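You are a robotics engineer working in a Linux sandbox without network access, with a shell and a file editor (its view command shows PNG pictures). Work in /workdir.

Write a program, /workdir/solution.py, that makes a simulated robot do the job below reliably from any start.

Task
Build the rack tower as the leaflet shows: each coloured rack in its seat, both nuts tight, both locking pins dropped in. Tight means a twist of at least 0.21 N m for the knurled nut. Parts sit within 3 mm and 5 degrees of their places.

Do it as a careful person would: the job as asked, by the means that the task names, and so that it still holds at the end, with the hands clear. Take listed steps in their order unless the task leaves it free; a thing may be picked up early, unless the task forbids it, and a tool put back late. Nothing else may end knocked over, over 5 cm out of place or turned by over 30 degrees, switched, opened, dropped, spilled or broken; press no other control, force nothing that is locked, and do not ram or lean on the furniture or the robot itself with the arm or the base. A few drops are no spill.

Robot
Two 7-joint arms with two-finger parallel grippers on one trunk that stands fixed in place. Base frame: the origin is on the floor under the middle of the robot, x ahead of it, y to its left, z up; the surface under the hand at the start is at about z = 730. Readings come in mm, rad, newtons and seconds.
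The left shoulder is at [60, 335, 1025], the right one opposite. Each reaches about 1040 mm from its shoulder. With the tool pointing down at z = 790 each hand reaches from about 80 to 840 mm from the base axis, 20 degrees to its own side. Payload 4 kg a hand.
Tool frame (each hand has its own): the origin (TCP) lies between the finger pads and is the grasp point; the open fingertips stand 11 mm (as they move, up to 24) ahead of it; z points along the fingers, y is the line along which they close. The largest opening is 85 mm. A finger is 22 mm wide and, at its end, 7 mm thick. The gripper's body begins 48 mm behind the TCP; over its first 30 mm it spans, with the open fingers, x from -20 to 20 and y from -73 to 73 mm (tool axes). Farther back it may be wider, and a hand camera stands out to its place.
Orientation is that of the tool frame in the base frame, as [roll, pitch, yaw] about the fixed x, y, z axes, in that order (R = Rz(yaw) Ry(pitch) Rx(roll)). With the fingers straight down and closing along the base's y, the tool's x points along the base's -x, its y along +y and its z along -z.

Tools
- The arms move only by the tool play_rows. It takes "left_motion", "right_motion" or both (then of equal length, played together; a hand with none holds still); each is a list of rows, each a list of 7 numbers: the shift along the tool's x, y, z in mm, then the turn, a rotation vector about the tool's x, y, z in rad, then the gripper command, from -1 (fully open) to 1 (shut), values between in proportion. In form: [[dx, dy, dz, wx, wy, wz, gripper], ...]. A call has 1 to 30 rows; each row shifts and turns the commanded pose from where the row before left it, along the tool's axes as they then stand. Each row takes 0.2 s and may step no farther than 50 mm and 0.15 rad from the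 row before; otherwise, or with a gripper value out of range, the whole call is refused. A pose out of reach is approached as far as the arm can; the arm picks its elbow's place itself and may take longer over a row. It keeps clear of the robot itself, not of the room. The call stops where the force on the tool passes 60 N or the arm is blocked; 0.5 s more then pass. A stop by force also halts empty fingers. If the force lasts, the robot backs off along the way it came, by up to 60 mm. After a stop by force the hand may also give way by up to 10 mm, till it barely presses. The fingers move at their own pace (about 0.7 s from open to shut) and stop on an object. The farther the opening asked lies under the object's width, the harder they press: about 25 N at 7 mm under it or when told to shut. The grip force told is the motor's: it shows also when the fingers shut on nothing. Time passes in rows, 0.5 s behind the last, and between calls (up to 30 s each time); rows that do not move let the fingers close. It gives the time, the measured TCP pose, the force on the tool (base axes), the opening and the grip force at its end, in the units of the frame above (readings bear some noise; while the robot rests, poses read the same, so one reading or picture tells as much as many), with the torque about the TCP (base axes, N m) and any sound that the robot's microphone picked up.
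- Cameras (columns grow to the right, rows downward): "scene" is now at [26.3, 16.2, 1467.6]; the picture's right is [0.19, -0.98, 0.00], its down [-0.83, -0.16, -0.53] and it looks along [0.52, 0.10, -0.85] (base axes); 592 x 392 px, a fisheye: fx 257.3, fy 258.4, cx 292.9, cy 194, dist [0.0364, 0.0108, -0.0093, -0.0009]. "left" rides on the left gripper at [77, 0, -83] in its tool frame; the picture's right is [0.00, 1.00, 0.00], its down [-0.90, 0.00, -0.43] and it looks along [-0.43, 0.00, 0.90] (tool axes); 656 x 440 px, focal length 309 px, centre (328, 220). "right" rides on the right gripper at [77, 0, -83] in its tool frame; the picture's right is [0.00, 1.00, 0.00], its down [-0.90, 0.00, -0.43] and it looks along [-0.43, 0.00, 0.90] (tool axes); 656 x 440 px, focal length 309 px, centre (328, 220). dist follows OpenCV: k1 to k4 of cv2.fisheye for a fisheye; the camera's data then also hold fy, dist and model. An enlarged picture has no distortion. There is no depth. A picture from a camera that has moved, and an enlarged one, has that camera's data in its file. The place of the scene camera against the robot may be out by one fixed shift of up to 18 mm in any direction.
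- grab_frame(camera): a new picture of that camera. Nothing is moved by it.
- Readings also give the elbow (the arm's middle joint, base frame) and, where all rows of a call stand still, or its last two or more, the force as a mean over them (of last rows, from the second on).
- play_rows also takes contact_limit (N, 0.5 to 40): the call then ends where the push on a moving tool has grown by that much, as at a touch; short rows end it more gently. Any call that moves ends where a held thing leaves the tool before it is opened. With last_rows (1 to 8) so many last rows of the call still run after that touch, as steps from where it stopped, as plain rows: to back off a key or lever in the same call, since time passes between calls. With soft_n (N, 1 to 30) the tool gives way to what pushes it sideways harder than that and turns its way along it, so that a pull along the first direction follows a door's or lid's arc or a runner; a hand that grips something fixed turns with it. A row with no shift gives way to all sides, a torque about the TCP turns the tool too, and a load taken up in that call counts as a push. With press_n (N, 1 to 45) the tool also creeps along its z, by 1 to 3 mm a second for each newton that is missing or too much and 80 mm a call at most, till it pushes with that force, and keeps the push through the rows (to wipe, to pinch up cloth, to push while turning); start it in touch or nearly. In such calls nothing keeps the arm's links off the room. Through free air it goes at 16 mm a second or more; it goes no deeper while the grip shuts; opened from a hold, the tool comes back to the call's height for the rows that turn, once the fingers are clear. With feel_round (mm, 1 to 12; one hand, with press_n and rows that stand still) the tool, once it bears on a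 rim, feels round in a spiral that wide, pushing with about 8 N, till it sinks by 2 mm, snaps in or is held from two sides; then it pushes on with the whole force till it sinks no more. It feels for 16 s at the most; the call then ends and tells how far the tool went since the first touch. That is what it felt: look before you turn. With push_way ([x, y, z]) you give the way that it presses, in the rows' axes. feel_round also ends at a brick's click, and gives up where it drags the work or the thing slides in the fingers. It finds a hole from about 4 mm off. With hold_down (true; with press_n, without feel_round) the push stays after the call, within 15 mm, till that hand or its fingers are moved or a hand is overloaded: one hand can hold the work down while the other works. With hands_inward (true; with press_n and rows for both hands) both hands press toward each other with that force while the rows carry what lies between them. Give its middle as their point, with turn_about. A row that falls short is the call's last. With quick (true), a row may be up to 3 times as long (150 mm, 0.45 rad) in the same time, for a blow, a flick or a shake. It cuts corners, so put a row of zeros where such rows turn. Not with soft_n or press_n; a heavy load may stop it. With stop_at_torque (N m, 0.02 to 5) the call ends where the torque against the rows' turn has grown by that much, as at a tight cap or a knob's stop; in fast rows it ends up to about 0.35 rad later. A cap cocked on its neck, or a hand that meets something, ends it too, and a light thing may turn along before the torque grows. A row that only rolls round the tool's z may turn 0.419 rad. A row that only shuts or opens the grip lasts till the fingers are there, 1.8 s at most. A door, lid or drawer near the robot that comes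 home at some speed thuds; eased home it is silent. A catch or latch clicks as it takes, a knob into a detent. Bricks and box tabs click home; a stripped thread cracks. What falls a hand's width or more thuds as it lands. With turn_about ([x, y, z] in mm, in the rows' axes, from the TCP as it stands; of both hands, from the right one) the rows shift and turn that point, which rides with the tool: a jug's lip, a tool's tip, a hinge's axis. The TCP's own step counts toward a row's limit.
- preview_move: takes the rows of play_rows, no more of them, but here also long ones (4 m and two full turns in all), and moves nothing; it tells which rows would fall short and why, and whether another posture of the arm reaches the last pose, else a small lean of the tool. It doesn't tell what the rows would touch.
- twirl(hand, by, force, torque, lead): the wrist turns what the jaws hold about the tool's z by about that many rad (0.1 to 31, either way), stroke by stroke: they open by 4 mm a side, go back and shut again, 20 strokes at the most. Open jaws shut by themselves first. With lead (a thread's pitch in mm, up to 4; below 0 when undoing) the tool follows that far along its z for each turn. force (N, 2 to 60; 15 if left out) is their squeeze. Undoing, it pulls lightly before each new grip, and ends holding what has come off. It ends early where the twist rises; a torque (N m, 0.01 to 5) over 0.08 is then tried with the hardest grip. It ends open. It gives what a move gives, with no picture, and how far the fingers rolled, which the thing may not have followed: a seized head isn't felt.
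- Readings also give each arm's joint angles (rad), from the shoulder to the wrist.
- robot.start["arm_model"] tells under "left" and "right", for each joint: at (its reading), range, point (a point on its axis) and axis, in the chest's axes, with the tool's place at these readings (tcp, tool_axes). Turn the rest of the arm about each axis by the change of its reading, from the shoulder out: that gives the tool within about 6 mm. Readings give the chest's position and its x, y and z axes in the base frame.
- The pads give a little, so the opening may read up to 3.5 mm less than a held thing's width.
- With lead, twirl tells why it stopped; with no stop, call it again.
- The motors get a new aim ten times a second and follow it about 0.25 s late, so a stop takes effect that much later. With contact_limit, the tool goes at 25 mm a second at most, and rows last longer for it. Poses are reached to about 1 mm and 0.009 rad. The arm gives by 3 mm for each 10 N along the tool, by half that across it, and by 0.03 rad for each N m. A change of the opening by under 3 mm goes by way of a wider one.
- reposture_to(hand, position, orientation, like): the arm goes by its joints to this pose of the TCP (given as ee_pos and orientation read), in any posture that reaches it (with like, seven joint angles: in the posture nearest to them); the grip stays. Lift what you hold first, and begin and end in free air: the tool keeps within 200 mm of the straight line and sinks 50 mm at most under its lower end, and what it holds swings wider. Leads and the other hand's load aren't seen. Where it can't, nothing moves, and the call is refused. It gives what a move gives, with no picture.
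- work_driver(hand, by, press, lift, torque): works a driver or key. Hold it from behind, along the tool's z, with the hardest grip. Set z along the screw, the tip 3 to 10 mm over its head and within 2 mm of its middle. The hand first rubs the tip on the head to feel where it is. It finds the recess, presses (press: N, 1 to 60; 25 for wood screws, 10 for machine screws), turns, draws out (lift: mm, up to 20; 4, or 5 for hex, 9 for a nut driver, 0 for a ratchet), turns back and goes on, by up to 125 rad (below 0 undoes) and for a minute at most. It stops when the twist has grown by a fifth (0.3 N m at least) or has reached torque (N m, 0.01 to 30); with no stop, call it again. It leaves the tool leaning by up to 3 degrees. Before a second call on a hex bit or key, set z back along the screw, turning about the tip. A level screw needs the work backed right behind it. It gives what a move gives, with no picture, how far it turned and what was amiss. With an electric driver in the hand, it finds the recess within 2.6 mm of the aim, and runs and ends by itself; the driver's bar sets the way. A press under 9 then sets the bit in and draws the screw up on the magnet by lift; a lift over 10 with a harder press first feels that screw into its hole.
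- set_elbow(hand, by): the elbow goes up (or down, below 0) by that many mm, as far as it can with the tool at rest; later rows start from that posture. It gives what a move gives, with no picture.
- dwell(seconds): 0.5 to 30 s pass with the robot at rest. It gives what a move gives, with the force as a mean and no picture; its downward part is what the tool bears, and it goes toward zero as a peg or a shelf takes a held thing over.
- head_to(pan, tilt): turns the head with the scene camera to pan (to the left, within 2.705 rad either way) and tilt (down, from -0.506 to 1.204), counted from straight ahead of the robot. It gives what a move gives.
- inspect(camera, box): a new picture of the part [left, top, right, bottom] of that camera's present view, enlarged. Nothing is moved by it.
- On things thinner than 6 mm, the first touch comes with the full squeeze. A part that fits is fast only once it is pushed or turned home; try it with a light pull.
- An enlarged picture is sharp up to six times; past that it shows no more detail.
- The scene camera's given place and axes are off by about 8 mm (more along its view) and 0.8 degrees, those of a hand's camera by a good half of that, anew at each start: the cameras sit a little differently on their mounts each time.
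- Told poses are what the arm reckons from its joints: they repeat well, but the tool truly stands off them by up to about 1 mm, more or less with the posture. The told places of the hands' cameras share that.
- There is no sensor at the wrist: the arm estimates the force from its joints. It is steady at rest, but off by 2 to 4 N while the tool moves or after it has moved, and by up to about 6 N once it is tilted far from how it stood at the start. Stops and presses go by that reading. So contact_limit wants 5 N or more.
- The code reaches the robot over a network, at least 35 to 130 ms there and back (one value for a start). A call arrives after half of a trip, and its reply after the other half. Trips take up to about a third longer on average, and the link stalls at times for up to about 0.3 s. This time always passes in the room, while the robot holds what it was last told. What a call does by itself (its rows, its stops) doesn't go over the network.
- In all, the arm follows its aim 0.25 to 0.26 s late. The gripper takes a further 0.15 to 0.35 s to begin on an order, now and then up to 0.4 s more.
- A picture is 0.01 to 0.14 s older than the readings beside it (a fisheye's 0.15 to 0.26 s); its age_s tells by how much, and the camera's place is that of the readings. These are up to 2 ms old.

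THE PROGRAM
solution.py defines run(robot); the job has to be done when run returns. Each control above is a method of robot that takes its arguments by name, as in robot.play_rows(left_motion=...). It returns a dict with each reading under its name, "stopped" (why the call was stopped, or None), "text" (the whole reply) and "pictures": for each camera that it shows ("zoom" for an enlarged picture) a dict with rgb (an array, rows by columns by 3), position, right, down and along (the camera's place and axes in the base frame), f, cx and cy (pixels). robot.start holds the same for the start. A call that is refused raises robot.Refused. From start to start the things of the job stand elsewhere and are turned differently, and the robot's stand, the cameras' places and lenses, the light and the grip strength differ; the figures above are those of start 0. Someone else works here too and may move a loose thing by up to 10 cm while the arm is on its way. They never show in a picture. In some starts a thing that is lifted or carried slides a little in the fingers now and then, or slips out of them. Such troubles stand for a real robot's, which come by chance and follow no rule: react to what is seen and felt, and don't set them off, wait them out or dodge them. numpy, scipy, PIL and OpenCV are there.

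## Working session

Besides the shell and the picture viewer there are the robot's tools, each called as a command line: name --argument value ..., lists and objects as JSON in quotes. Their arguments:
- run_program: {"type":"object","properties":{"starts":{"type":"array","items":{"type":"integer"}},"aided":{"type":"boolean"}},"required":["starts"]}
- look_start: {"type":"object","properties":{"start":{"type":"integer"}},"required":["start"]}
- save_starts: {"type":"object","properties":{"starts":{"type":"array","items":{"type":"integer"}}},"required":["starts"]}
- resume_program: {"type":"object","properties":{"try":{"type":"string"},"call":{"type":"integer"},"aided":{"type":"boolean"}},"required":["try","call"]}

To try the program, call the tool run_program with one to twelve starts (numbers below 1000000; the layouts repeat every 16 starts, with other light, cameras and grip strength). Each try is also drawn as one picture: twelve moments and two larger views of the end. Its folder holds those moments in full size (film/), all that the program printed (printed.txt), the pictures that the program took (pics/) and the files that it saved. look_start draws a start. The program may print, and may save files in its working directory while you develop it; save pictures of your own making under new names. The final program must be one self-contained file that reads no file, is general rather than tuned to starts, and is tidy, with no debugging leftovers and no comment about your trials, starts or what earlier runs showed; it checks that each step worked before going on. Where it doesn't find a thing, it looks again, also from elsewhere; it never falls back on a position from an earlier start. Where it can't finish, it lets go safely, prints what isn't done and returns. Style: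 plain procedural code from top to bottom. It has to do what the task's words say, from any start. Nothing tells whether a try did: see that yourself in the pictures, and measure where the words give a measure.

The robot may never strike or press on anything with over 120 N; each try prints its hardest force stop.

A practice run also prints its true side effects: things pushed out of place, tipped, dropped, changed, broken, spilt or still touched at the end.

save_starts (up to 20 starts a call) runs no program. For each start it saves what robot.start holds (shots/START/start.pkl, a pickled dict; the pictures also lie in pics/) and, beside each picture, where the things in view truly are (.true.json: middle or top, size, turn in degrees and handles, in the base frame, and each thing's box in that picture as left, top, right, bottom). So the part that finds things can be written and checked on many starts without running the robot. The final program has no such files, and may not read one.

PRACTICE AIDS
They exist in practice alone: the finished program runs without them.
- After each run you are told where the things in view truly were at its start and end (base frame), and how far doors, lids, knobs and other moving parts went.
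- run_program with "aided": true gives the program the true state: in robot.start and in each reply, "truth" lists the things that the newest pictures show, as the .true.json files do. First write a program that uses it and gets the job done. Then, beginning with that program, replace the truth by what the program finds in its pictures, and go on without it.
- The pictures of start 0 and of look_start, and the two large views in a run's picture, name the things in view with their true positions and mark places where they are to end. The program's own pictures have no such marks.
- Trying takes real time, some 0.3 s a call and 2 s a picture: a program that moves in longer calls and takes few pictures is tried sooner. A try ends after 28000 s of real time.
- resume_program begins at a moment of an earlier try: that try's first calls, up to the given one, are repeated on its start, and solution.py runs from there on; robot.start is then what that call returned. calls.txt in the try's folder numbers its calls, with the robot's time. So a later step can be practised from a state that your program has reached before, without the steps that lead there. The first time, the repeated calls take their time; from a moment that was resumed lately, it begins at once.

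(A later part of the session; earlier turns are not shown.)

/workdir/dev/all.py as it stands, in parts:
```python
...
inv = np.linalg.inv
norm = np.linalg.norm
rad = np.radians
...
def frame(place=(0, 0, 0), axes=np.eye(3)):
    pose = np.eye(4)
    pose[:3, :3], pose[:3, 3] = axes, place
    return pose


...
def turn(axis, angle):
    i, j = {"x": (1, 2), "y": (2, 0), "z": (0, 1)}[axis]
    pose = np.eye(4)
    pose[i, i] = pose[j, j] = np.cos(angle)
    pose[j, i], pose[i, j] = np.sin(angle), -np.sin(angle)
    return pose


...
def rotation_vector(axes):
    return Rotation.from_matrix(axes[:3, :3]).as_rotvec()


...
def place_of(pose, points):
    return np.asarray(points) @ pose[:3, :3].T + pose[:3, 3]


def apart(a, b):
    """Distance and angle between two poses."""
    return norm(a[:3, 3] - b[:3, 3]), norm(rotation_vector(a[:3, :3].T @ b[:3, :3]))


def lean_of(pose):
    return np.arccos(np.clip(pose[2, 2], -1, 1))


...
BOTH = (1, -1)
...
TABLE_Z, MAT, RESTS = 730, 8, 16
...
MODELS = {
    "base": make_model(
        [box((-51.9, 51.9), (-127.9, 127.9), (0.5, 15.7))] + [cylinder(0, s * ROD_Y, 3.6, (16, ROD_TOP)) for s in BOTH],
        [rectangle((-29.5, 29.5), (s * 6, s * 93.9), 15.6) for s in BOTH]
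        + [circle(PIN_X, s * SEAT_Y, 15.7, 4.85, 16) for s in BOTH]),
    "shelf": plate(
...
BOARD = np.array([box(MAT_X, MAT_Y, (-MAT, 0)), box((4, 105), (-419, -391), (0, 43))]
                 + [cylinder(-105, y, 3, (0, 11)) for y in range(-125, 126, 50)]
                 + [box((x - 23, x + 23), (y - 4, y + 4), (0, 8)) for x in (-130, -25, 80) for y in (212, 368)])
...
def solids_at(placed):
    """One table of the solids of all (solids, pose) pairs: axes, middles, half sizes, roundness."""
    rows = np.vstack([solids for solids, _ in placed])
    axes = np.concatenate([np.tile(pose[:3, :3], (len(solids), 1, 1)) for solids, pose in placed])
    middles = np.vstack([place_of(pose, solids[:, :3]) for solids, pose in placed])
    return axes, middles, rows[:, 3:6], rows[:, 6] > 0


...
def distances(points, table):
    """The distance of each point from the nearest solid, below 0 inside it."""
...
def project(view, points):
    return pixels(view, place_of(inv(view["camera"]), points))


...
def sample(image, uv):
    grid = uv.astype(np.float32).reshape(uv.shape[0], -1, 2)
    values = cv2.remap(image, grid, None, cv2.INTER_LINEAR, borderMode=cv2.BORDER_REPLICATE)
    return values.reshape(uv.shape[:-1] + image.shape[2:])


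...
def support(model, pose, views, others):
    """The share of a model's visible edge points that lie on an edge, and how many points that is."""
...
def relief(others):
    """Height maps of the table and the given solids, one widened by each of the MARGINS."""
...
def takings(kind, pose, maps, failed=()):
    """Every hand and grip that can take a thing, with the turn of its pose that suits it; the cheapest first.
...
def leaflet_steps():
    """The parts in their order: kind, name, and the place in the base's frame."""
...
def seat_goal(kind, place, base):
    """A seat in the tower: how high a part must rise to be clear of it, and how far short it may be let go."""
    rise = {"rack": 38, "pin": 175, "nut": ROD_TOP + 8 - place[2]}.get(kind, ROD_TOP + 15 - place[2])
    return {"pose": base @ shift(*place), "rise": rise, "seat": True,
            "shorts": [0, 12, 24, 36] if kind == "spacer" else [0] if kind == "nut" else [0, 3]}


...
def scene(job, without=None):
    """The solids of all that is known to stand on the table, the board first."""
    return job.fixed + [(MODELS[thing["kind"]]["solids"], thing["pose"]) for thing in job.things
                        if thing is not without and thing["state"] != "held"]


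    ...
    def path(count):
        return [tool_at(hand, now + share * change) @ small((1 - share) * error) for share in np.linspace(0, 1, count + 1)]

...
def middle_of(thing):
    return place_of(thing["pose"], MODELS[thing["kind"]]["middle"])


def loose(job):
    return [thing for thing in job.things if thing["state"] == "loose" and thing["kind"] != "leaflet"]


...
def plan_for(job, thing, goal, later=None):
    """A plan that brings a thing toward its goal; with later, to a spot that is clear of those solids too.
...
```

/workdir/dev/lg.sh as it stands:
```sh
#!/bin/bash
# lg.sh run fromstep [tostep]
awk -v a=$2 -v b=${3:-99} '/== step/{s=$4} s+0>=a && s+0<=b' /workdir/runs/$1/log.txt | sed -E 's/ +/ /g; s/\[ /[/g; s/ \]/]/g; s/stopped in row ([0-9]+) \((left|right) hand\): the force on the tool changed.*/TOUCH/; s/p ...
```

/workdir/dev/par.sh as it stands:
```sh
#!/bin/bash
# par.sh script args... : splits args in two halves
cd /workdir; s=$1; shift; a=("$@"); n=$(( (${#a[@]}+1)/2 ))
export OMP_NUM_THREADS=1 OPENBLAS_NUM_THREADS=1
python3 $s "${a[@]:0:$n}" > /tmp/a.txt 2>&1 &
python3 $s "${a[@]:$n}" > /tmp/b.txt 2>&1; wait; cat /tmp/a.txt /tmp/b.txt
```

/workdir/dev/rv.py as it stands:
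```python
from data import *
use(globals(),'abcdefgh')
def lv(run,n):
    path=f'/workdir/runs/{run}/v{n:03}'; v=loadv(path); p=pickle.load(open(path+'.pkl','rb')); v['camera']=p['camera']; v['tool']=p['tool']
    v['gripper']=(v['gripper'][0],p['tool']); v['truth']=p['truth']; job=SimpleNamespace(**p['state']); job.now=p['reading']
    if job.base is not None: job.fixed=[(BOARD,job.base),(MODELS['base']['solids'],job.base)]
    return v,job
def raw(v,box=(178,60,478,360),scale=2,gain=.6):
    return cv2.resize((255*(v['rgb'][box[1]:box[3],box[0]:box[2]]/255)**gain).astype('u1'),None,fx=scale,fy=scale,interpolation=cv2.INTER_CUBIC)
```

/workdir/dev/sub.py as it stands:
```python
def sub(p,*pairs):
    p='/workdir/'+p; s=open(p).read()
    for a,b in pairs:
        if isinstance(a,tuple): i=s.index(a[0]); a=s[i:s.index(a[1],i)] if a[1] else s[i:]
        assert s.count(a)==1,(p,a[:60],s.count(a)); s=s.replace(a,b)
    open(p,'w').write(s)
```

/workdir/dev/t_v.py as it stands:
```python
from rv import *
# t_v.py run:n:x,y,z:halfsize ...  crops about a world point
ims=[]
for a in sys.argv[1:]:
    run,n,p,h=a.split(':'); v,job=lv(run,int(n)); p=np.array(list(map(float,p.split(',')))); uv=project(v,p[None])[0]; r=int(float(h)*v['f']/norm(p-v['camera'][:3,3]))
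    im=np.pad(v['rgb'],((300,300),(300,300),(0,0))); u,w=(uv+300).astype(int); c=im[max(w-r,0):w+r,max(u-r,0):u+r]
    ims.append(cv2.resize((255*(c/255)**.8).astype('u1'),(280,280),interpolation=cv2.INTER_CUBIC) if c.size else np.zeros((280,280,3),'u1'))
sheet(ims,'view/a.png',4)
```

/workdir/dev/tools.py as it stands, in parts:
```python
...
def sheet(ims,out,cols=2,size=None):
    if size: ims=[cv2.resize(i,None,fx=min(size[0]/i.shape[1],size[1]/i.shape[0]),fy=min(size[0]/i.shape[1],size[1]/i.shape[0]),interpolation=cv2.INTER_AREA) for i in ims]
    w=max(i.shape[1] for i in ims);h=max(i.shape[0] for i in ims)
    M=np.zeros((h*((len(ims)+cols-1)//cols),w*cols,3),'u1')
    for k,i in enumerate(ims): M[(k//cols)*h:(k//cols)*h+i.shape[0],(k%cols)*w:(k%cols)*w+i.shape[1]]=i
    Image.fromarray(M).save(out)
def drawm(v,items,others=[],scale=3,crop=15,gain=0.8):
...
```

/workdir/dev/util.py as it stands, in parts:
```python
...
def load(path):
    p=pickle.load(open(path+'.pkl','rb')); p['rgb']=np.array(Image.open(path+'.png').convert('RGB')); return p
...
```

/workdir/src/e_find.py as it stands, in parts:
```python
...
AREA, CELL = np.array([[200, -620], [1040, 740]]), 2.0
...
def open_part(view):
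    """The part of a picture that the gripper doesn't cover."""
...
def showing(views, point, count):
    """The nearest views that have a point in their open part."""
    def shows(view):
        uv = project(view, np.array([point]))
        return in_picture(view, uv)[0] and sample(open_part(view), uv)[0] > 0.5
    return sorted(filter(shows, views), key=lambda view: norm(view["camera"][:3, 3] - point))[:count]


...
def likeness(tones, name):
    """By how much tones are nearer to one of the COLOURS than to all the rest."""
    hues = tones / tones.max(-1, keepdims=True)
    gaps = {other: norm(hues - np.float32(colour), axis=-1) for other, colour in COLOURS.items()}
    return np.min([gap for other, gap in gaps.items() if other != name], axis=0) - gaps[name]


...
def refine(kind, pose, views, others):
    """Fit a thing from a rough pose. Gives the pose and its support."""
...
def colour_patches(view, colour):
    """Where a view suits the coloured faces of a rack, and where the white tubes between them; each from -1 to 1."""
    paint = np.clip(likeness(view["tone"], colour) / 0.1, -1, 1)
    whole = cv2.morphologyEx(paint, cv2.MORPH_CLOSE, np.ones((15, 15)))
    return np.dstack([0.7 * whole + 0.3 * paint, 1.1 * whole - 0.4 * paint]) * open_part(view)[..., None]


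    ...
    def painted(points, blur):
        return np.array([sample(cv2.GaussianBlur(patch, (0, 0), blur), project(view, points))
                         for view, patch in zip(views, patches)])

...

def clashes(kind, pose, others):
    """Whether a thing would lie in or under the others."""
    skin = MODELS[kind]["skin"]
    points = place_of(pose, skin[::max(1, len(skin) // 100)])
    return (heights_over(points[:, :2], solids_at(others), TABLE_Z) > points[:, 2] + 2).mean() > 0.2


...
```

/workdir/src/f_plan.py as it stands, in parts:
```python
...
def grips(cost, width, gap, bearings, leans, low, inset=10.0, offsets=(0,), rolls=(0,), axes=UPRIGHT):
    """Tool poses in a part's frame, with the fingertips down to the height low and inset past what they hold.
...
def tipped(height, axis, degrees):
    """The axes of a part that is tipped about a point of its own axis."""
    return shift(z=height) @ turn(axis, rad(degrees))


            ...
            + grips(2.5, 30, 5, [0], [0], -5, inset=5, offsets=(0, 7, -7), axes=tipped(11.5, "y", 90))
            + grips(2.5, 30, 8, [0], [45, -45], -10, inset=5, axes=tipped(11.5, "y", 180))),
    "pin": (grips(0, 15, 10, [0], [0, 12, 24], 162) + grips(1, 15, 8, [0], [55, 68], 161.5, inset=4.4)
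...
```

View /workdir/view/a.png

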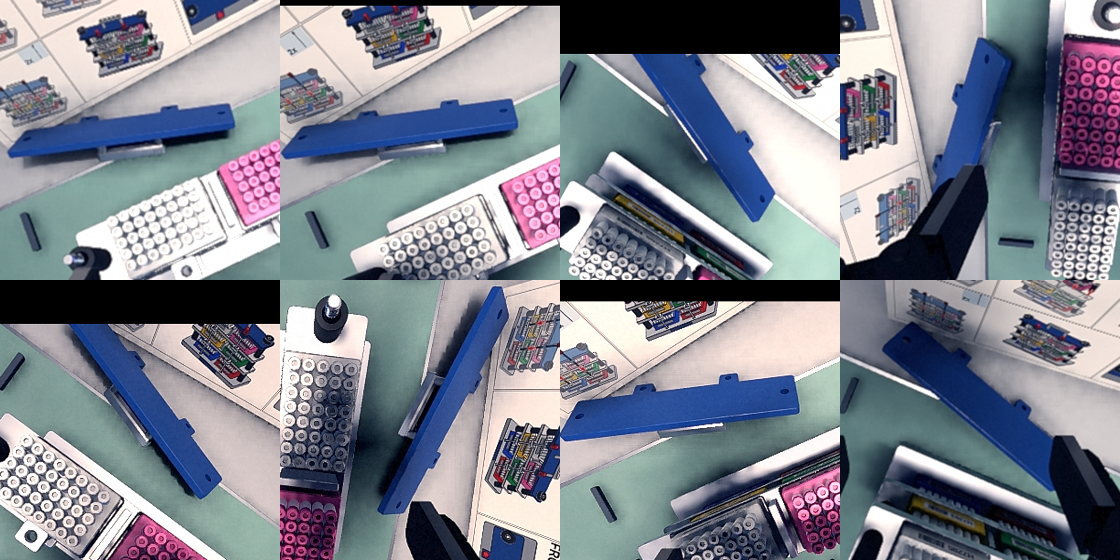

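```bash
cd /workdir && for r in runs/01[0-4]_*; do r=$(basename $r); [ -f runs/$r/log.txt ] && awk -v r=$r '/ take /{t=$0} /took True/{tt=$1} /left the tool/{print r, "after",$1-tt"s", t}' runs/$r/log.txt | sed -E 's/ +/ /g' | cut -c1-130; done; for r in runs/01[2-4]_*; do echo -n "$(basename $r): "; tail -n 1 $r/log.txt | cut -c1-80 | tr '\n' ' '; tail -n1 $r/printed.txt | cut -c1-60; done; du -sh runs; df -h /workdir | tail -1
```

```text
012_start0 after 0s 565 take shelf [439. 371. 745.] left cost 0.0 lean [-0. 0. 0.] seat
012_start0 after 0s 704 take pink rack [ 540. -422. 729.] right cost 0.0 lean [-0. -0. 90.] seat
012_start10 after 0s 1070 take pin [ 704. -374. 742.] right cost 0.2 lean [ -0. -24. -0.] seat
012_start14 after 0s 232 take red rack [590. -75. 737.] left cost 0.1 lean [-9. 9. 90.] seat
013_start14 after 0s 928 take green rack [ 419. -201. 738.] left cost 0.1 lean [-9. 9. 90.] seat
013_start14 after 6s 1122 take green rack [ 481. -164. 738.] left cost 0.2 lean [-9. 9. 90.] seat
013_start2 after 0s 427 take red rack [ 744. -107. 729.] right cost 0.5 lean [-9. 9. 90.] seat
013_start7 after 0s 1142 take nut [409. 266. 738.] right cost 0.0 lean [-0. 0. 0.] seat
014_start4 after 0s 266 take red rack [ 460. -161. 766.] right cost 3.8 lean [-12. 12. 89.] relay [360. 131. 738.]
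012_start0: 818 END cpu 124 calls 555 views 108 Not done: ('nut', 'nut', (0, 112, 168))
012_start1: 477 END cpu 98 calls 314 views 64 Not done: ('rack', 'yellow rack', (0, 50, 63))
012_start10: 1480 END cpu 146 calls 809 views 162 Not done: ('pin', 'pin', (-38, -50, 8))
012_start11: 498 END cpu 98 calls 297 views 55 Not done: ('rack', 'green rack', (0, -50, 63))
012_start14: 281 END cpu 85 calls 174 views 36 
012_start3: 696 END cpu 106 calls 454 views 85 Not done: ('spacer', 'spacer', (0, -112, 118))
012_start5: 1398 END cpu 119 calls 684 views 127 012_start9: 877 END cpu 113 calls 667 views 140 Not done: ('rack', 'white rack', (0, 50, 114))
013_start0: 1574 END cpu 172 calls 551 views 91 The tower is built.
013_start1: 013_start12: 2568 END cpu 181 calls 609 views 105 The tower is built.
013_start13: 101   travel right True [ 554.   55. 1011.] [-0.2  0.3  0.1 -0.3  0.  -0.1] [ 0. 013_start14: 1924 END cpu 663 calls 861 views 174 Not done: green rack, shelf, spacer, spacer, white rack, pin
013_start15: 1488 END cpu 173 calls 530 views 92 The tower is built.
013_start2: 1753 END cpu 213 calls 684 views 131 The tower is built.
013_start4: 104   travel right True [ 505.  100. 1011.] [ 0.2 -0.5 -0.7  0.2 -0.1  0.3] [ 0. 013_start6: 2957 END cpu 396 calls 952 views 176 Not done: pin, pin
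013_start7: 1826 END cpu 189 calls 641 views 112 The tower is built.
013_start8: 013_start9: 1462 END cpu 162 calls 565 views 99 The tower is built.
014_start1: 1754 END cpu 245 calls 897 views 165 The tower is built.
014_start3: 1546 END cpu 216 calls 905 views 170 Not done: nut, pin, pin
014_start4: 1196 END cpu 330 calls 795 views 164 Not done: green rack, shelf, spacer, spacer, white rack, pin
014_start5: 1138 END cpu 515 calls 691 views 137 Not done: top plate, nut, nut, pin, pin
2.7G	runs
/dev/vda        252G  4.2G   78G   6% /
```

```bash
cd /workdir && cat > dev/t_p2.py <<'E'
from rv import *
# t_p2.py run step name : plans for a thing in the saved state (or run vN)
run,st,name=sys.argv[1:4]
job=SimpleNamespace(**(pickle.load(open(f'runs/{run}/step{st}.pkl','rb')) if st[0]!='v' else pickle.load(open(f'runs/{run}/{st}.pkl','rb'))['state'])); job.fixed=[(BOARD,job.base),(MODELS['base']['solids'],job.base)]
kind,_,place=[s for s in leaflet_steps() if s[1]==name][-1]; goal=seat_goal(kind,place,job.base)
for th in loose(job):
    if th['name']!=name: continue
    for k in range(5):
        maps=relief(scene(job,th)); o=takings(kind,th['pose'],maps); t=time.time()
        print(name,middle_of(th).round(),np.degrees(lean_of(th['pose'])).round(),'takings',[(x['hand'],round(x['cost'],1),x['grip']['cost']) for x in o[:6]])
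        p=plan_for(job,th,goal)
        if not p: print(' no plan',time.time()-t); break
        print('  ->',p['hand'],round(p['cost'],1),np.degrees(rotation_vector(p['grip']['pose']@turn('x',np.pi))).round(),p['goal']['seat'],p['goal']['pose'][:3,3].round(),np.degrees(lean_of(p['goal']['pose'])).round(),f'{time.time()-t:.1f}s')
        if p['goal']['seat']: break
        th['pose']=p['goal']['pose']
E
python3 dev/t_p2.py 014_start3 17 nut; W=200 dev/lg.sh 014_start3 16 16 | head -30; python3 dev/t_p2.py 014_start1 v131 pin
```

```text
nut [353. 283. 747.] 180.0 takings []
 no plan 0.3185288906097412
1004 == step 16 call 604 ('nut', 'nut', (0, 112, 168))
1004 take nut [384 139 738] left cost 0.0 lean [0 0 0] seat
1015 v108 track nut [384 139 738] [0.1 -0.1 0 0 0 0] sup 0.80 
1015 #611 c12 F [-0.7 0.5 -0.4] w 50.4 
1021 took True w 30.0
1025 DROPPED nut [521 242 927] w 0.0
1025 travel left False [521 242 956] [0.3 -0.5 -0.6 -0.2 0.2 0] [-0.49 0.83 -1.29 1.53 0.8 1.4 1.75]
1025 LINE UP failed, w 0.0
1025 PUT BACK, still held: True
1055 travel left True [453 256 963] [0.1 -0.1 -0.2 -0.5 0 0.1] [-0.87 0.09 -1.07 2.35 0.42 0.15 -0.38]
1056 STOCK v115 4 views 6s {} nut[353 283 747]/180/0.76 
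1056 v115 seat check True [-1.1 1.6 0 0 0 0] sup 0.02 
1056 take nut [286 277 730] right cost 1.0 lean [0 0 0] relay [461 -45 738]
1066 travel left True [330 520 1120] [-0.6 0.2 1.5 0.1 -0.2 -0.2] [-1.36 0.08 -0.81 1.56 0.05 1.52 0.21]
1075 v116 track nut [286 277 730] [-0.5 -0.6 0 0 0 0] sup 0.79 
1075 #652 c12 F [-0.5 0 -0.7] w 50.4 
1082 took True w 29.3
1087 v117 in_hand [-0.2 0 -0.5 0 0 0] sup 0.80 0.0s 
1088 #660 c10 F [0 -1.1 5.1] w 29.3 
1090 left 0.3 off [-0.3 0.9 0.3 0.1 0 0]
1093 take nut [461 -45 738] left cost 0.0 lean [0 0 0] seat
1109 v118 track nut [461 -45 738] [1.2 0.9 0 0 0 0] sup 0.50 
1109 #671 c12 F [-0.3 0.9 2.6] w 50.4 
1115 took True w 30.0
1119 v119 in_hand [0.3 -0.1 -0.4 0 0 0] sup 0.55 0.1s 
1119 seat [0.52 -0.12 0]
1120 #679 c10 F [-1.4 1.6 0.7] w 29.5 TOUCH
1122 #680 play_rows {'press_n': 12, 'feel_round': 4, 'push_way': [0.004999979166692709, 0.0004073413071220475, 0.9999874170615309]} F [0.5 1 2.8] w 29.5 stopped in row 2 (left hand): it sank and bears
1122 TEXT left joints allow a turn about the tool's z of: [1.571, -6.283] | the left tool went since the first touch: [-0.4, 0.8, -5.2] | stopped in row 2 (left hand): it sank and bears again, or is h
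1124 left 5.1 off [-0.4 0.7 5.1 0.2 0 -0.4]
```

```bash
cd /workdir && cat dev/sub.py && python3 - <<'E'
import sys; sys.path.insert(0,'dev')
from sub import sub
sub('src/f_plan.py',('grips(2.5, 30, 8, [0], [45, -45], -10, inset=5, axes=tipped(11.5, "y", 180))','grips(2.5, 30, 8, [0], [45, -45, 35, -35], -5, axes=tipped(11.5, "y", 180))'))
E
python3 dev/t_p2.py 014_start3 17 nut; python3 dev/t_p2.py 014_start1 v135 pin;  python3 dev/t_v.py $(for n in 127 128 131 132 147 148 149 150; do echo 014_start1:$n:630,-170,740:130; done)
```

```text
def sub(p,*pairs):
    p='/workdir/'+p; s=open(p).read()
    for a,b in pairs:
        if isinstance(a,tuple): i=s.index(a[0]); a=s[i:s.index(a[1],i)] if a[1] else s[i:]
        assert s.count(a)==1,(p,a[:60],s.count(a)); s=s.replace(a,b)
    open(p,'w').write(s)
nut [353. 283. 747.] 180.0 takings [('right', np.float64(2.7), np.float64(2.5)), ('right', np.float64(2.7), np.float64(2.5)), ('left', np.float64(2.8), np.float64(2.5)), ('left', np.float64(2.9), np.float64(2.5)), ('right', np.float64(3.0), np.float64(2.5)), ('left', np.float64(3.0), np.float64(2.5))]
  -> left 24.2 [  -0. -135.   -0.] False [353.  22. 753.] 90.0 2.1s
nut [359.  29. 753.] 90.0 takings [('left', np.float64(2.5), np.float64(2.5)), ('right', np.float64(2.6), np.float64(2.5)), ('left', np.float64(2.6), np.float64(2.64)), ('left', np.float64(2.6), np.float64(2.64)), ('right', np.float64(2.8), np.float64(2.64)), ('right', np.float64(2.8), np.float64(2.64))]
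  -> left 23.2 [-0. 90.  0.] False [ 453. -203.  753.] 90.0 2.2s
nut [ 459. -197.  753.] 90.0 takings [('left', np.float64(2.3), np.float64(2.0)), ('right', np.float64(2.5), np.float64(2.0)), ('left', np.float64(2.5), np.float64(2.5)), ('left', np.float64(2.5), np.float64(2.0)), ('right', np.float64(2.6), np.float64(2.5)), ('left', np.float64(2.6), np.float64(2.64))]
  -> right 4.1 [ -0. -50.  -0.] False [461. -45. 738.] 0.0 0.6s
nut [461. -45. 747.] 0.0 takings [('right', np.float64(0.0), np.float64(0.0)), ('left', np.float64(0.0), np.float64(0.0)), ('right', np.float64(1.0), np.float64(1.0)), ('left', np.float64(1.0), np.float64(1.0)), ('left', np.float64(2.1), np.float64(2.0)), ('right', np.float64(2.1), np.float64(2.0))]
  -> left 0.0 [-0.  0.  0.] True [521.  18. 906.] 0.0 0.5s
pin [ 642. -171.  737.] 89.0 takings []
 no plan 0.6711001396179199
```

View /workdir/view/a.png

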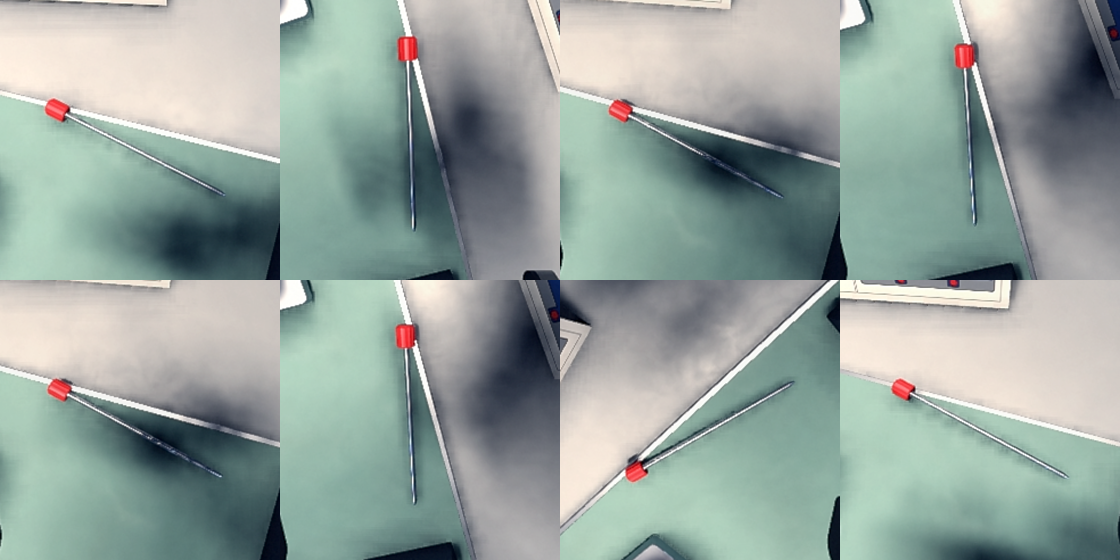

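```bash
cd /workdir && W=260 dev/lg.sh 014_start4 4 4 | grep -v "travel" | head -40; cat dev/t_sl.py; cat /tmp/dbg.py | head -30;  python3 dev/t_v.py $(for n in 36 37 38 39; do echo 014_start4:$n:426,-195,769:110; done)
```

```text
228 == step 4 call 137 ('rack', 'red rack', (0, -50, 10))
228 take red rack [305 -200 737] left cost 0.1 lean [-9 9 90] seat
233 v30 track red rack [305 -200 737] [-0.6 0 0 0 0 -0.5] sup 0.87 true[0 0 0] tilt 9
233 #142 c12 F [-1.3 -1 1.4] w 75.2 
239 took True w 53.1
244 #148 play_rows {} F [-2.1 0.1 1.3] w 67.2 heard: thud
248 DROPPED red rack odd [417 -109 923] w 0.0
248 LINE UP failed, w 0.0
248 PUT BACK, still held: True
266 STOCK v34 4 views 3s {} red rack[458 -176 782]/45/0.54 true[-1 0 2] tilt 43
266 take red rack [460 -161 766] right cost 3.8 lean [-12 12 89] relay [360 131 738]
279 v35 track red rack [460 -161 766] [-1.2 -0.4 0 0.1 -0.1 0.3] sup 0.44 true[0 1 2] tilt 43
279 #174 c12 F [1.2 0.6 -0.5] w 63.4 
285 took True w 53.1
285 #178 play_rows {} F [0 -1 -0.1] w 0.0 stopped in row 7 (right hand): the held thing left the tool; the commanded pose is now the measured one
287 LINE UP failed, w 0.0
287 PUT BACK, still held: True
303 STOCK v39 4 views 44s {} green rack[468 -231 759]/0/0.71 true[0 -1 1] tilt 0 red rack[483 -111 760]/0/0.68 true[0 -1 0] tilt 0 white rack[297 70 774]/112/0.61 true[96 -189 -14] tilt 0
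303 take red rack [483 -111 738] left cost 0.1 lean [-9 9 90] seat
343 v40 track red rack [483 -111 738] [-0.5 0.6 0 0 0 -0.4] sup 0.89 true[0 -1 1] tilt 0
343 #202 c12 F [-0.3 0.5 1.8] w 74.9 
349 took True w 53.1
360 v41 in_hand [-0.1 0.1 -0.8 0.1 0.1 0] sup 0.79 0.0s true[-1 0 0] tilt 0
360 seat [0.32 -0.33 0]
361 #212 c10 F [-2.9 1 3.7] w 53.1 
363 left 0.8 off [0.1 -0.5 0.8 -0.3 -0.1 -0.2]
366 v42 seat check False [0.4 -0.1 0.1 -0.1 0 0.2] sup 0.94 true[0 -1 0] tilt 0
from rv import *
CASES={'a':('013_start14',range(75,79),'green',(481,-164,755)),'b':('013_start14',range(93,97),'green',(502,80,788)),'c':('013_start2',range(41,45),'red',(678,-19,760))}
ims=[]; M=MODELS['rack']
for c in sys.argv[1:]:
    if c in CASES: run,ns,colour,p=CASES[c]
    else: run,n,colour=c.split(':'); ns=range(int(n)-3,int(n)+1)
    V=[lv(run,n) for n in ns]; job=V[-1][1]; views=[v for v,_ in V]
    job.things=[t for t in job.things if t['name']!=colour+' rack']
    T=[t for v in views for t in v['truth'] if colour in t['name']]; print(c,T and (T[0]['centre'],T[0]['tilt']))
    t0=time.time(); F=fallen_rack(colour,views,scene(job))
    if F: _,P,s=F; print(' ',place_of(P,M['middle']).round(),round(np.degrees(lean_of(P))),round(s,2),' time',round(time.time()-t0)); ims+=[cv2.resize(drawm(v,[(M,P)],scale=2),(280,280)) for v in views[:2]]
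    else: print('  none')
    if c in CASES:
        t0=time.time(); F=find_things({'rack':1},[colour],views,scene(job),around(frame(p),190),True); print('  lies',[(place_of(P,M['middle']).round(),round(np.degrees(lean_of(P))),round(s,2)) for _,P,s in F],round(time.time()-t0))
        print('  others',[(k,fallen_rack(k,views,scene(job)) is not None) for k in COLOURS if k not in(colour,'white')])
sheet(ims,'view/a.png',4)
import sys; sys.path.insert(0,'/workdir/dev')
from rv import *
import inspect
src=open('/workdir/src/e_find.py').read(); s=src[src.index('def rack_by_colour'):src.index('def fallen_rack')]
exec(s.replace("    if scores.max() <","    print('cover',scores.max()/areas[scores.argmax()].sum(),tries[0,:3].round(),np.degrees(np.arccos(Rotation.from_quat(tries[0,3:]).as_matrix()[2,2])).round(),len(views),distances(tries[:1, :3], solids_at(others)))\n    if scores.max() <"),sys.modules["rv"].__dict__)
for c in sys.argv[1:]:
    run,n,colour=c.split(':'); V=[lv(run,k) for k in range(int(n)-3,int(n)+1)]; job=V[-1][1]; views=[v for v,_ in V]
    job.things=[t for t in job.things if t['name']!=colour+' rack']
    F=fallen_rack(colour,views,scene(job)); print(c,F and (place_of(F[1],(0,0,22)).round(),np.degrees(lean_of(F[1])).round(),round(F[2],2)),[(t['centre'],t['tilt']) for t in views[0]['truth'] if colour in t['name']])
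```

View /workdir/view/a.png

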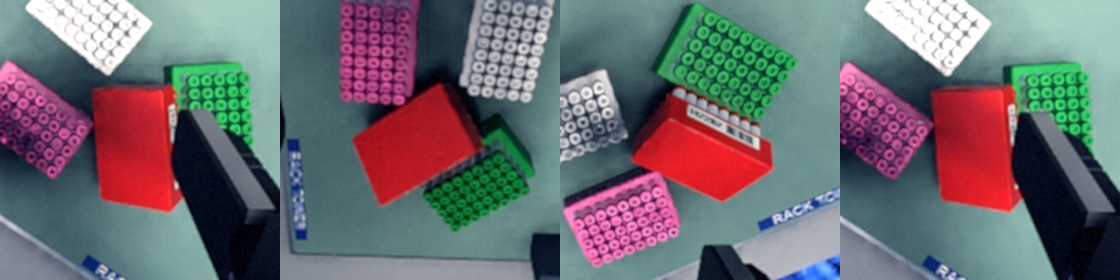

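```bash
cd /workdir && cp -r src /tmp/src_ctx6 && python3 - <<'E'
import sys; sys.path.insert(0,'dev')
from sub import sub
sub('src/e_find.py',(('def rack_by_colour','def clashes'),'''def painted(views, patches, points, blur):
    return np.array([sample(cv2.GaussianBlur(patch, (0, 0), blur), project(view, points))
                     for view, patch in zip(views, patches)])


def cover_patches(views, patches, tries, spreads):
    """Vary tries, each a rack's middle and a quaternion, till one covers the patches best. Gives its pose and cover."""
    eyes = np.array([view["camera"][:3, 3] for view in views])
    face = np.array(list(product(BOTH, *[np.linspace(-0.85, 0.85, 7)] * 2)))
    faces, half = np.vstack([np.roll(face, axis, 1) for axis in range(3)]), np.array([26.3, 40.8, 22])
    tubes = (faces[:, 2] > 0.1) & (faces[:, 2] < 0.7)
    faces[faces[:, 2] > 0.1, :2] *= 0.85
    random, count = np.random.default_rng(0), len(tries)
    for spread in spreads:
        tries[:, 3:] /= norm(tries[:, 3:], axis=1, keepdims=True)
        tries = np.repeat(tries, 10, 0) + spread * random.normal(0, [9] * 3 + [0.15] * 4, (10 * count, 7))
        axes = Rotation.from_quat(tries[:, 3:]).as_matrix()
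        paint = painted(views, patches, faces * half @ axes.swapaxes(1, 2) + tries[:, None, :3], 2 + 2 * spread)
        paint = np.where(tubes, paint[..., 1], paint[..., 0]).reshape(len(views), -1, 3, 2, 49).mean(4)
        sights = eyes - tries[:, None, :3]
        areas = np.maximum((sights @ axes / half / norm(sights, axis=2, keepdims=True) ** 3)[..., None] * BOTH, 0)
        scores = np.einsum("vtas,tvas->t", paint, areas)
        tries = tries[np.argsort(-scores)[:count]]
    return frame(tries[0, :3], axes[scores.argmax()]), scores.max() / areas[scores.argmax()].sum()


def fallen_rack(colour, views, others):
    """A rack that may lie any way up, found by its colour, as (kind, pose, support); or None."""
    model, middle = MODELS["rack"], frame(MODELS["rack"]["middle"])
    (x0, y0), (x1, y1) = AREA
    spots = np.mgrid[x0:x1:10, y0:y1:10, TABLE_Z + 20:TABLE_Z + 230:10].reshape(3, -1, 21).transpose(1, 2, 0)
    patches = [colour_patches(view, colour) for view in views]
    scores = (painted(views, patches, spots, 12) - 0.7 * painted(views, patches, spots, 45))[..., 0].sum(0)
    spots = spots.reshape(-1, 3)[np.argsort(-scores.ravel())[:1500]]
    spots = spots[distances(spots, solids_at(others)) > 10]
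    views = showing(views, spots[0], 5) if len(spots) else []
    if len(views) < 2:
        return None
    patches = [colour_patches(view, colour) for view in views]
    tries = np.hstack([np.tile(spots[0], (300, 1)), np.random.default_rng(0).normal(size=(300, 4))])
    first, _ = cover_patches(views, patches, tries, 0.75 ** np.arange(7))
    found = []
    for roll in rad([0, 90, 180, 270]):
        start = np.r_[first[:3, 3], Rotation.from_matrix((first @ turn("y", roll))[:3, :3]).as_quat()]
        rough, cover = cover_patches(views, patches, np.tile(start, (80, 1)), 0.75 ** np.arange(3, 10))
        if cover > 0.45 and distances(rough[None, :3, 3], solids_at(others))[0] > 12:
            pose, share = refine("rack", rough @ inv(middle), views, others)
            distance, angle = apart(pose @ middle, rough)
            if distance > 7 or angle > 0.2:
                pose = rough @ inv(middle)
                share = support(model, pose, views, others)[0]
            DBG(roll, cover, share, distance, angle, pose)
            found.append((share + cover, pose, share))
    _, pose, share = max(found, key=lambda entry: entry[0], default=(0, None, 0))
    return ("rack", pose, share) if share > 0.25 else None


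'''))
E
cat > dev/t_sl.py <<'E'
from rv import *
import rv
def DBG(roll,cover,share,d,a,P): print(f'    roll {np.degrees(roll):.0f} cover {cover:.2f} share {share:.2f} moved {d:.0f} {a:.2f}',place_of(P,(0,0,22)).round(),round(np.degrees(lean_of(P))))
rv.DBG=DBG
ims=[]; M=MODELS['rack']
for c in sys.argv[1:]:
    run,n,colour=c.split(':'); ns=range(int(n)-3,int(n)+1)
    V=[lv(run,n) for n in ns]; job=V[-1][1]; views=[v for v,_ in V]
    job.things=[t for t in job.things if t['name']!=colour+' rack']
    T=[t for v in views for t in v['truth'] if colour in t['name']]; print(c,T and (T[0]['centre'],T[0]['tilt']))
    t0=time.time(); F=fallen_rack(colour,views,scene(job))
    if F: _,P,s=F; print('  =>',place_of(P,M['middle']).round(),round(np.degrees(lean_of(P))),round(s,2),' time',round(time.time()-t0)); ims+=[cv2.resize(drawm(v,[(M,P)],scale=2),(280,280)) for v in views[:2]]
    else: print('  none')
if ims: sheet(ims,'view/a.png',4)
E
grep -h -A8 "DROPPED.* rack\|left the tool" runs/014_*/log.txt | grep -c STOCK; for r in 1 3 4 5; do grep -A12 "DROPPED.* rack" runs/014_start$r/log.txt | grep "DROPPED\|STOCK" | sed -E 's/ +/ /g' | cut -c1-140 | sed "s/^/$r: /"; done
```

```text
9
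1: 445 DROPPED yellow rack odd [ 583. -80. 1014.] w 0.0
1: 461 STOCK v56 4 views 3s {} yellow rack[ 676. -127. 760.]/90/0.79 true[-0. 1. 1.] tilt 90
1: 767 DROPPED pink rack [506. -4. 964.] w 0.0
1: 785 STOCK v94 4 views 3s {} pink rack[ 446. -199. 766.]/93/0.40 true[-0. -0. -2.] tilt 90
3: 248 DROPPED blue rack odd [378. 27. 862.] w 0.0
3: 266 STOCK v34 4 views 3s {} blue rack[382. 54. 766.]/10/0.80 true[-1. 0. 1.] tilt 11
3: 311 DROPPED red rack [ 541. -320. 951.] w 0.0
3: 329 STOCK v42 4 views 3s {} red rack[ 519. -380. 752.]/0/0.72 true[-0. 1. 0.] tilt 0
3: 502 DROPPED yellow rack [627. 69. 915.] w 0.0
3: 518 STOCK v59 4 views 5s {} yellow rack[686. -13. 752.]/0/0.84 true[-2. 1. 0.] tilt 0 spacer[677. 49. 740.]/90/0.82 true[-2. 1. 0.] tilt 90
3: 603 DROPPED green rack odd [ 350. -134. 891.] w 0.0
3: 621 STOCK v69 4 views 3s {} green rack[ 327. -166. 759.]/0/0.83 true[-0. 1. 1.] tilt 0
3: 848 DROPPED white rack odd [545. -92. 926.] w 0.0
3: 866 STOCK v96 4 views 39s {} white rack[ 529. -166. 764.]/90/0.87 true[ 0. 0. -0.] tilt 90
4: 248 DROPPED red rack odd [ 417. -109. 923.] w 0.0
4: 266 STOCK v34 4 views 3s {} red rack[ 458. -176. 782.]/45/0.54 true[-1. 0. 2.] tilt 43
```

```bash
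cd /workdir && dev/par.sh dev/t_sl.py 014_start4:39:red 014_start4:34:red 013_start14:78:green 013_start14:96:green 013_start2:44:red 014_start1:56:yellow 014_start1:94:pink 014_start3:34:blue 014_start3:42:red 014_start3:59:yellow 2>&1 | tail -70
```

```text
014_start4:39:red ([426.0, -195.0, 769.0], 143)
    roll 0 cover 0.73 share 0.12 moved 1 0.06 [ 423. -186.  778.] 28
    roll 90 cover 0.62 share 0.07 moved 15 0.90 [ 424. -191.  773.] 57
    roll 180 cover 0.66 share 0.22 moved 12 0.56 [ 419. -193.  768.] 147
    roll 270 cover 0.59 share 0.24 moved 5 0.58 [ 424. -194.  773.] 113
  none
014_start4:34:red ([457.0, -176.0, 784.0], 43)
    roll 0 cover 0.92 share 0.54 moved 1 0.02 [ 458. -176.  782.] 45
    roll 90 cover 0.69 share 0.48 moved 2 0.12 [ 458. -176.  784.] 132
    roll 180 cover 0.77 share 0.49 moved 4 0.09 [ 461. -172.  786.] 131
    roll 270 cover 0.81 share 0.33 moved 9 0.12 [ 456. -171.  780.] 79
  => [ 458. -176.  782.] 45 0.54  time 7
013_start14:78:green ([481.0, -164.0, 760.0], 0)
    roll 0 cover 0.89 share 0.71 moved 3 0.03 [ 481. -165.  760.] 0
    roll 90 cover 0.75 share 0.27 moved 14 0.20 [ 481. -165.  752.] 110
    roll 180 cover 0.85 share 0.59 moved 6 0.03 [ 480. -165.  756.] 173
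  => [ 481. -165.  760.] 0 0.71  time 5
013_start14:96:green ([502.0, 80.0, 788.0], 55)
    roll 0 cover 0.84 share 0.48 moved 1 0.01 [501.  80. 786.] 59
    roll 90 cover 0.69 share 0.57 moved 2 0.10 [499.  80. 785.] 122
    roll 180 cover 0.72 share 0.46 moved 2 0.05 [497.  80. 782.] 127
    roll 270 cover 0.63 share 0.31 moved 17 1.78 [500.  83. 782.] 44
  => [501.  80. 786.] 59 0.48  time 8
013_start2:44:red ([678.0, -19.0, 756.0], 6)
    roll 0 cover 0.83 share 0.66 moved 2 0.12 [678. -18. 757.] 6
    roll 90 cover 0.76 share 0.36 moved 11 0.05 [678. -18. 750.] 99
    roll 180 cover 0.72 share 0.46 moved 14 0.08 [679. -18. 746.] 168
    roll 270 cover 0.74 share 0.38 moved 12 0.17 [678. -19. 749.] 106
  => [678. -18. 757.] 6 0.66  time 6
014_start1:56:yellow ([676.0, -126.0, 761.0], 90)
    roll 0 cover 0.79 share 0.78 moved 1 0.06 [ 676. -127.  760.] 90
    roll 90 cover 0.47 share 0.17 moved 16 0.12 [ 681. -128.  750.] 163
    roll 180 cover 0.62 share 0.52 moved 5 0.02 [ 681. -126.  765.] 89
    roll 270 cover 0.52 share 0.24 moved 9 0.10 [ 679. -127.  762.] 4
  => [ 676. -127.  760.] 90 0.78  time 6
014_start1:94:pink ([446.0, -199.0, 764.0], 90)
    roll 0 cover 0.50 share 0.43 moved 19 0.50 [ 446. -202.  762.] 93
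  => [ 446. -202.  762.] 93 0.43  time 3
014_start3:34:blue ([381.0, 54.0, 767.0], 11)
    roll 0 cover 0.91 share 0.80 moved 2 0.02 [382.  54. 766.] 10
    roll 90 cover 0.84 share 0.38 moved 7 0.04 [383.  54. 756.] 98
    roll 180 cover 0.87 share 0.75 moved 6 0.15 [385.  55. 759.] 169
    roll 270 cover 0.78 share 0.39 moved 14 0.54 [384.  53. 754.] 120
  => [382.  54. 766.] 10 0.8  time 6
014_start3:42:red ([519.0, -379.0, 752.0], 0)
    roll 0 cover 0.80 share 0.72 moved 2 0.11 [ 519. -380.  752.] 0
    roll 90 cover 0.77 share 0.38 moved 18 0.02 [ 517. -380.  742.] 88
    roll 180 cover 0.77 share 0.49 moved 17 0.08 [ 518. -381.  739.] 169
    roll 270 cover 0.73 share 0.41 moved 23 0.19 [ 517. -381.  736.] 116
  => [ 519. -380.  752.] 0 0.72  time 6
014_start3:59:yellow ([684.0, -12.0, 752.0], 0)
    roll 0 cover 0.87 share 0.51 moved 7 0.16 [685. -12. 759.] 9
    roll 90 cover 0.77 share 0.46 moved 17 0.11 [686. -14. 747.] 99
    roll 180 cover 0.83 share 0.63 moved 12 0.34 [687. -13. 743.] 165
    roll 270 cover 0.76 share 0.41 moved 19 0.45 [685. -13. 749.] 82
  => [687. -13. 743.] 165 0.63  time 7
```

```bash
cd /workdir && cat > /tmp/q.py <<'E'
import sys; sys.path.insert(0,'/workdir/dev')
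from rv import *
import rv
R=[]
rv.DBG=lambda roll,cover,share,d,a,P: R.append(P)
V=[lv('014_start4',n) for n in range(36,40)]; job=V[-1][1]; views=[v for v,_ in V]
job.things=[t for t in job.things if t['name']!='red rack']
fallen_rack('red',views,scene(job)); ims=[]
print([t for t in views[1]['truth'] if 'red' in t['name']])
for v in views[:3]:
    uv=project(v,np.array([[426,-195,769.]]))[0].astype(int); sl=np.s_[max(uv[1]-70,0):uv[1]+70,uv[0]-70:uv[0]+70]
    P=colour_patches(v,'red'); ims.append(cv2.resize(np.repeat((127+127*P[sl][...,:1].clip(-1,1)).astype('u1'),3,2),(280,280)))
    for k in (0,2):
        ims.append(cv2.resize(drawm(v,[(MODELS['rack'],R[k])],scale=2,crop=None)[2*sl[0].start:2*sl[0].stop,2*sl[1].start:2*sl[1].stop],(280,280)))
sheet(ims,'view/a.png',3)
E
python3 /tmp/q.py
```

```text
[{'name': 'red half rack', 'centre': [426.0, -195.0, 769.0], 'size': [82.0, 53.0, 44.0], 'yaw': 38.0, 'tilt': 143, 'foot_top_z': [735.0, 802.0]}]
```

View /workdir/view/a.png

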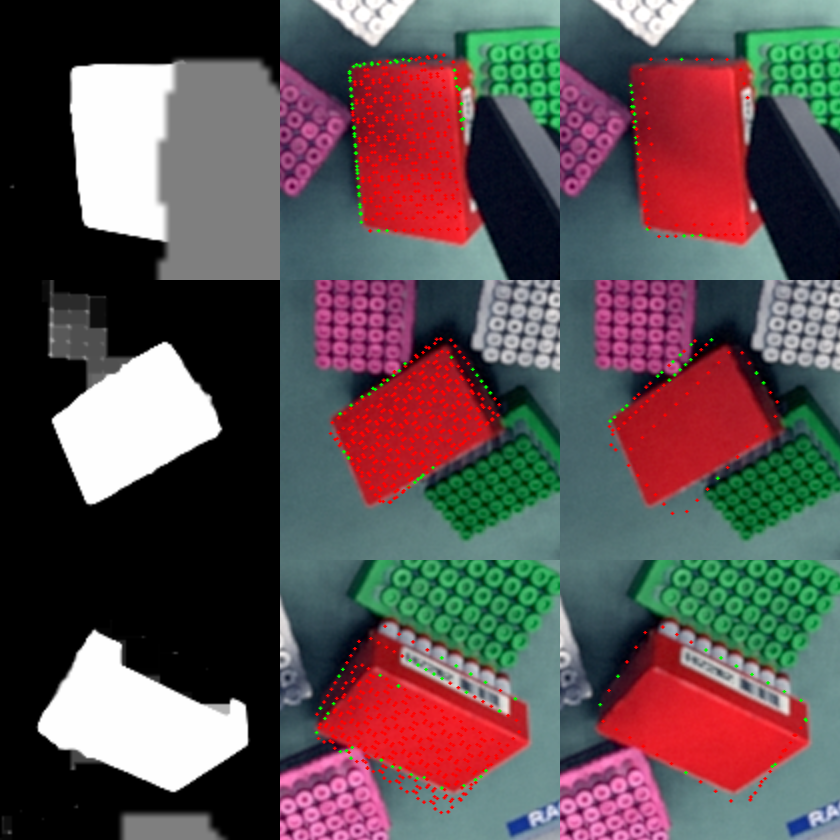

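```bash
cd /workdir && python3 - <<'E'
import sys; sys.path.insert(0,'dev')
from sub import sub
sub('src/e_find.py',
('''and where the white tubes between them; each from -1 to 1."""''','''and where its white tubes and labels; each from -1 to 1."""'''),
('''    return np.dstack([0.7 * whole + 0.3 * paint, 1.1 * whole - 0.4 * paint]) * open_part(view)[..., None]''',
'''    white = np.clip(likeness(view["tone"], "white") / 0.1, -1, 1) * 0.5 - 0.3
    return np.dstack([0.7 * whole + 0.3 * paint, np.maximum(1.1 * whole - 0.4 * paint, white)]) * open_part(view)[..., None]'''),
('''    tubes = (faces[:, 2] > 0.1) & (faces[:, 2] < 0.7)
''','''    x, y, z = np.abs(faces + (0, 0, 0.3)).T
    white = (x == 1) & (y < 0.6) & (z < 0.5) | (faces[:, 2] > 0.1) & (faces[:, 2] < 0.7)
'''),('np.where(tubes, paint','np.where(white, paint'),
('''            found.append((share + cover, pose, share))
''','''            found.append((share + cover + 0.25 * (roll == 0), pose, share))
'''))
E
dev/par.sh dev/t_sl.py 014_start4:39:red 014_start4:34:red 013_start14:78:green 013_start14:96:green 013_start2:44:red 014_start1:56:yellow 014_start1:94:pink 014_start3:34:blue 014_start3:42:red 014_start3:59:yellow 2>&1 | grep -v "roll 90\|roll 270" | tail -70
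```

```text
014_start4:39:red ([426.0, -195.0, 769.0], 143)
    roll 0 cover 0.75 share 0.10 moved 1 0.04 [ 423. -186.  778.] 29
    roll 180 cover 0.66 share 0.81 moved 4 0.06 [ 427. -194.  769.] 144
  => [ 427. -194.  769.] 144 0.81  time 9
014_start4:34:red ([457.0, -176.0, 784.0], 43)
    roll 0 cover 0.98 share 0.51 moved 1 0.03 [ 458. -176.  783.] 45
    roll 180 cover 0.88 share 0.54 moved 4 0.08 [ 461. -171.  784.] 128
  => [ 458. -176.  783.] 45 0.51  time 7
013_start14:78:green ([481.0, -164.0, 760.0], 0)
    roll 0 cover 0.90 share 0.71 moved 2 0.04 [ 481. -165.  760.] 0
  => [ 481. -165.  760.] 0 0.71  time 7
013_start14:96:green ([502.0, 80.0, 788.0], 55)
    roll 0 cover 0.87 share 0.47 moved 2 0.02 [501.  80. 786.] 59
    roll 180 cover 0.74 share 0.45 moved 3 0.07 [496.  80. 782.] 127
  => [501.  80. 786.] 59 0.47  time 8
013_start2:44:red ([678.0, -19.0, 756.0], 6)
    roll 0 cover 0.83 share 0.66 moved 3 0.11 [678. -18. 757.] 6
    roll 180 cover 0.75 share 0.49 moved 18 0.09 [677. -20. 745.] 165
  => [678. -18. 757.] 6 0.66  time 6
014_start1:56:yellow ([676.0, -126.0, 761.0], 90)
    roll 0 cover 0.92 share 0.78 moved 1 0.02 [ 676. -127.  760.] 90
    roll 180 cover 0.78 share 0.39 moved 7 0.03 [ 682. -127.  757.] 89
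  => [ 676. -127.  760.] 90 0.78  time 6
014_start1:94:pink ([446.0, -199.0, 764.0], 90)
    roll 0 cover 0.64 share 0.48 moved 2 0.20 [ 446. -199.  766.] 93
    roll 180 cover 0.52 share 0.68 moved 6 0.04 [ 448. -198.  770.] 85
  => [ 446. -199.  766.] 93 0.48  time 4
014_start3:34:blue ([381.0, 54.0, 767.0], 11)
    roll 0 cover 0.91 share 0.80 moved 2 0.03 [382.  54. 766.] 10
    roll 180 cover 0.86 share 0.73 moved 6 0.13 [385.  53. 759.] 169
  => [382.  54. 766.] 10 0.8  time 7
014_start3:42:red ([519.0, -379.0, 752.0], 0)
    roll 0 cover 0.81 share 0.72 moved 1 0.08 [ 519. -380.  752.] 0
    roll 180 cover 0.78 share 0.57 moved 18 0.08 [ 517. -381.  738.] 167
  => [ 519. -380.  752.] 0 0.72  time 7
014_start3:59:yellow ([684.0, -12.0, 752.0], 0)
    roll 0 cover 0.88 share 0.84 moved 6 0.15 [686. -13. 752.] 0
    roll 180 cover 0.84 share 0.66 moved 13 0.31 [686. -13. 742.] 166
  => [686. -13. 752.] 0 0.84  time 7
```

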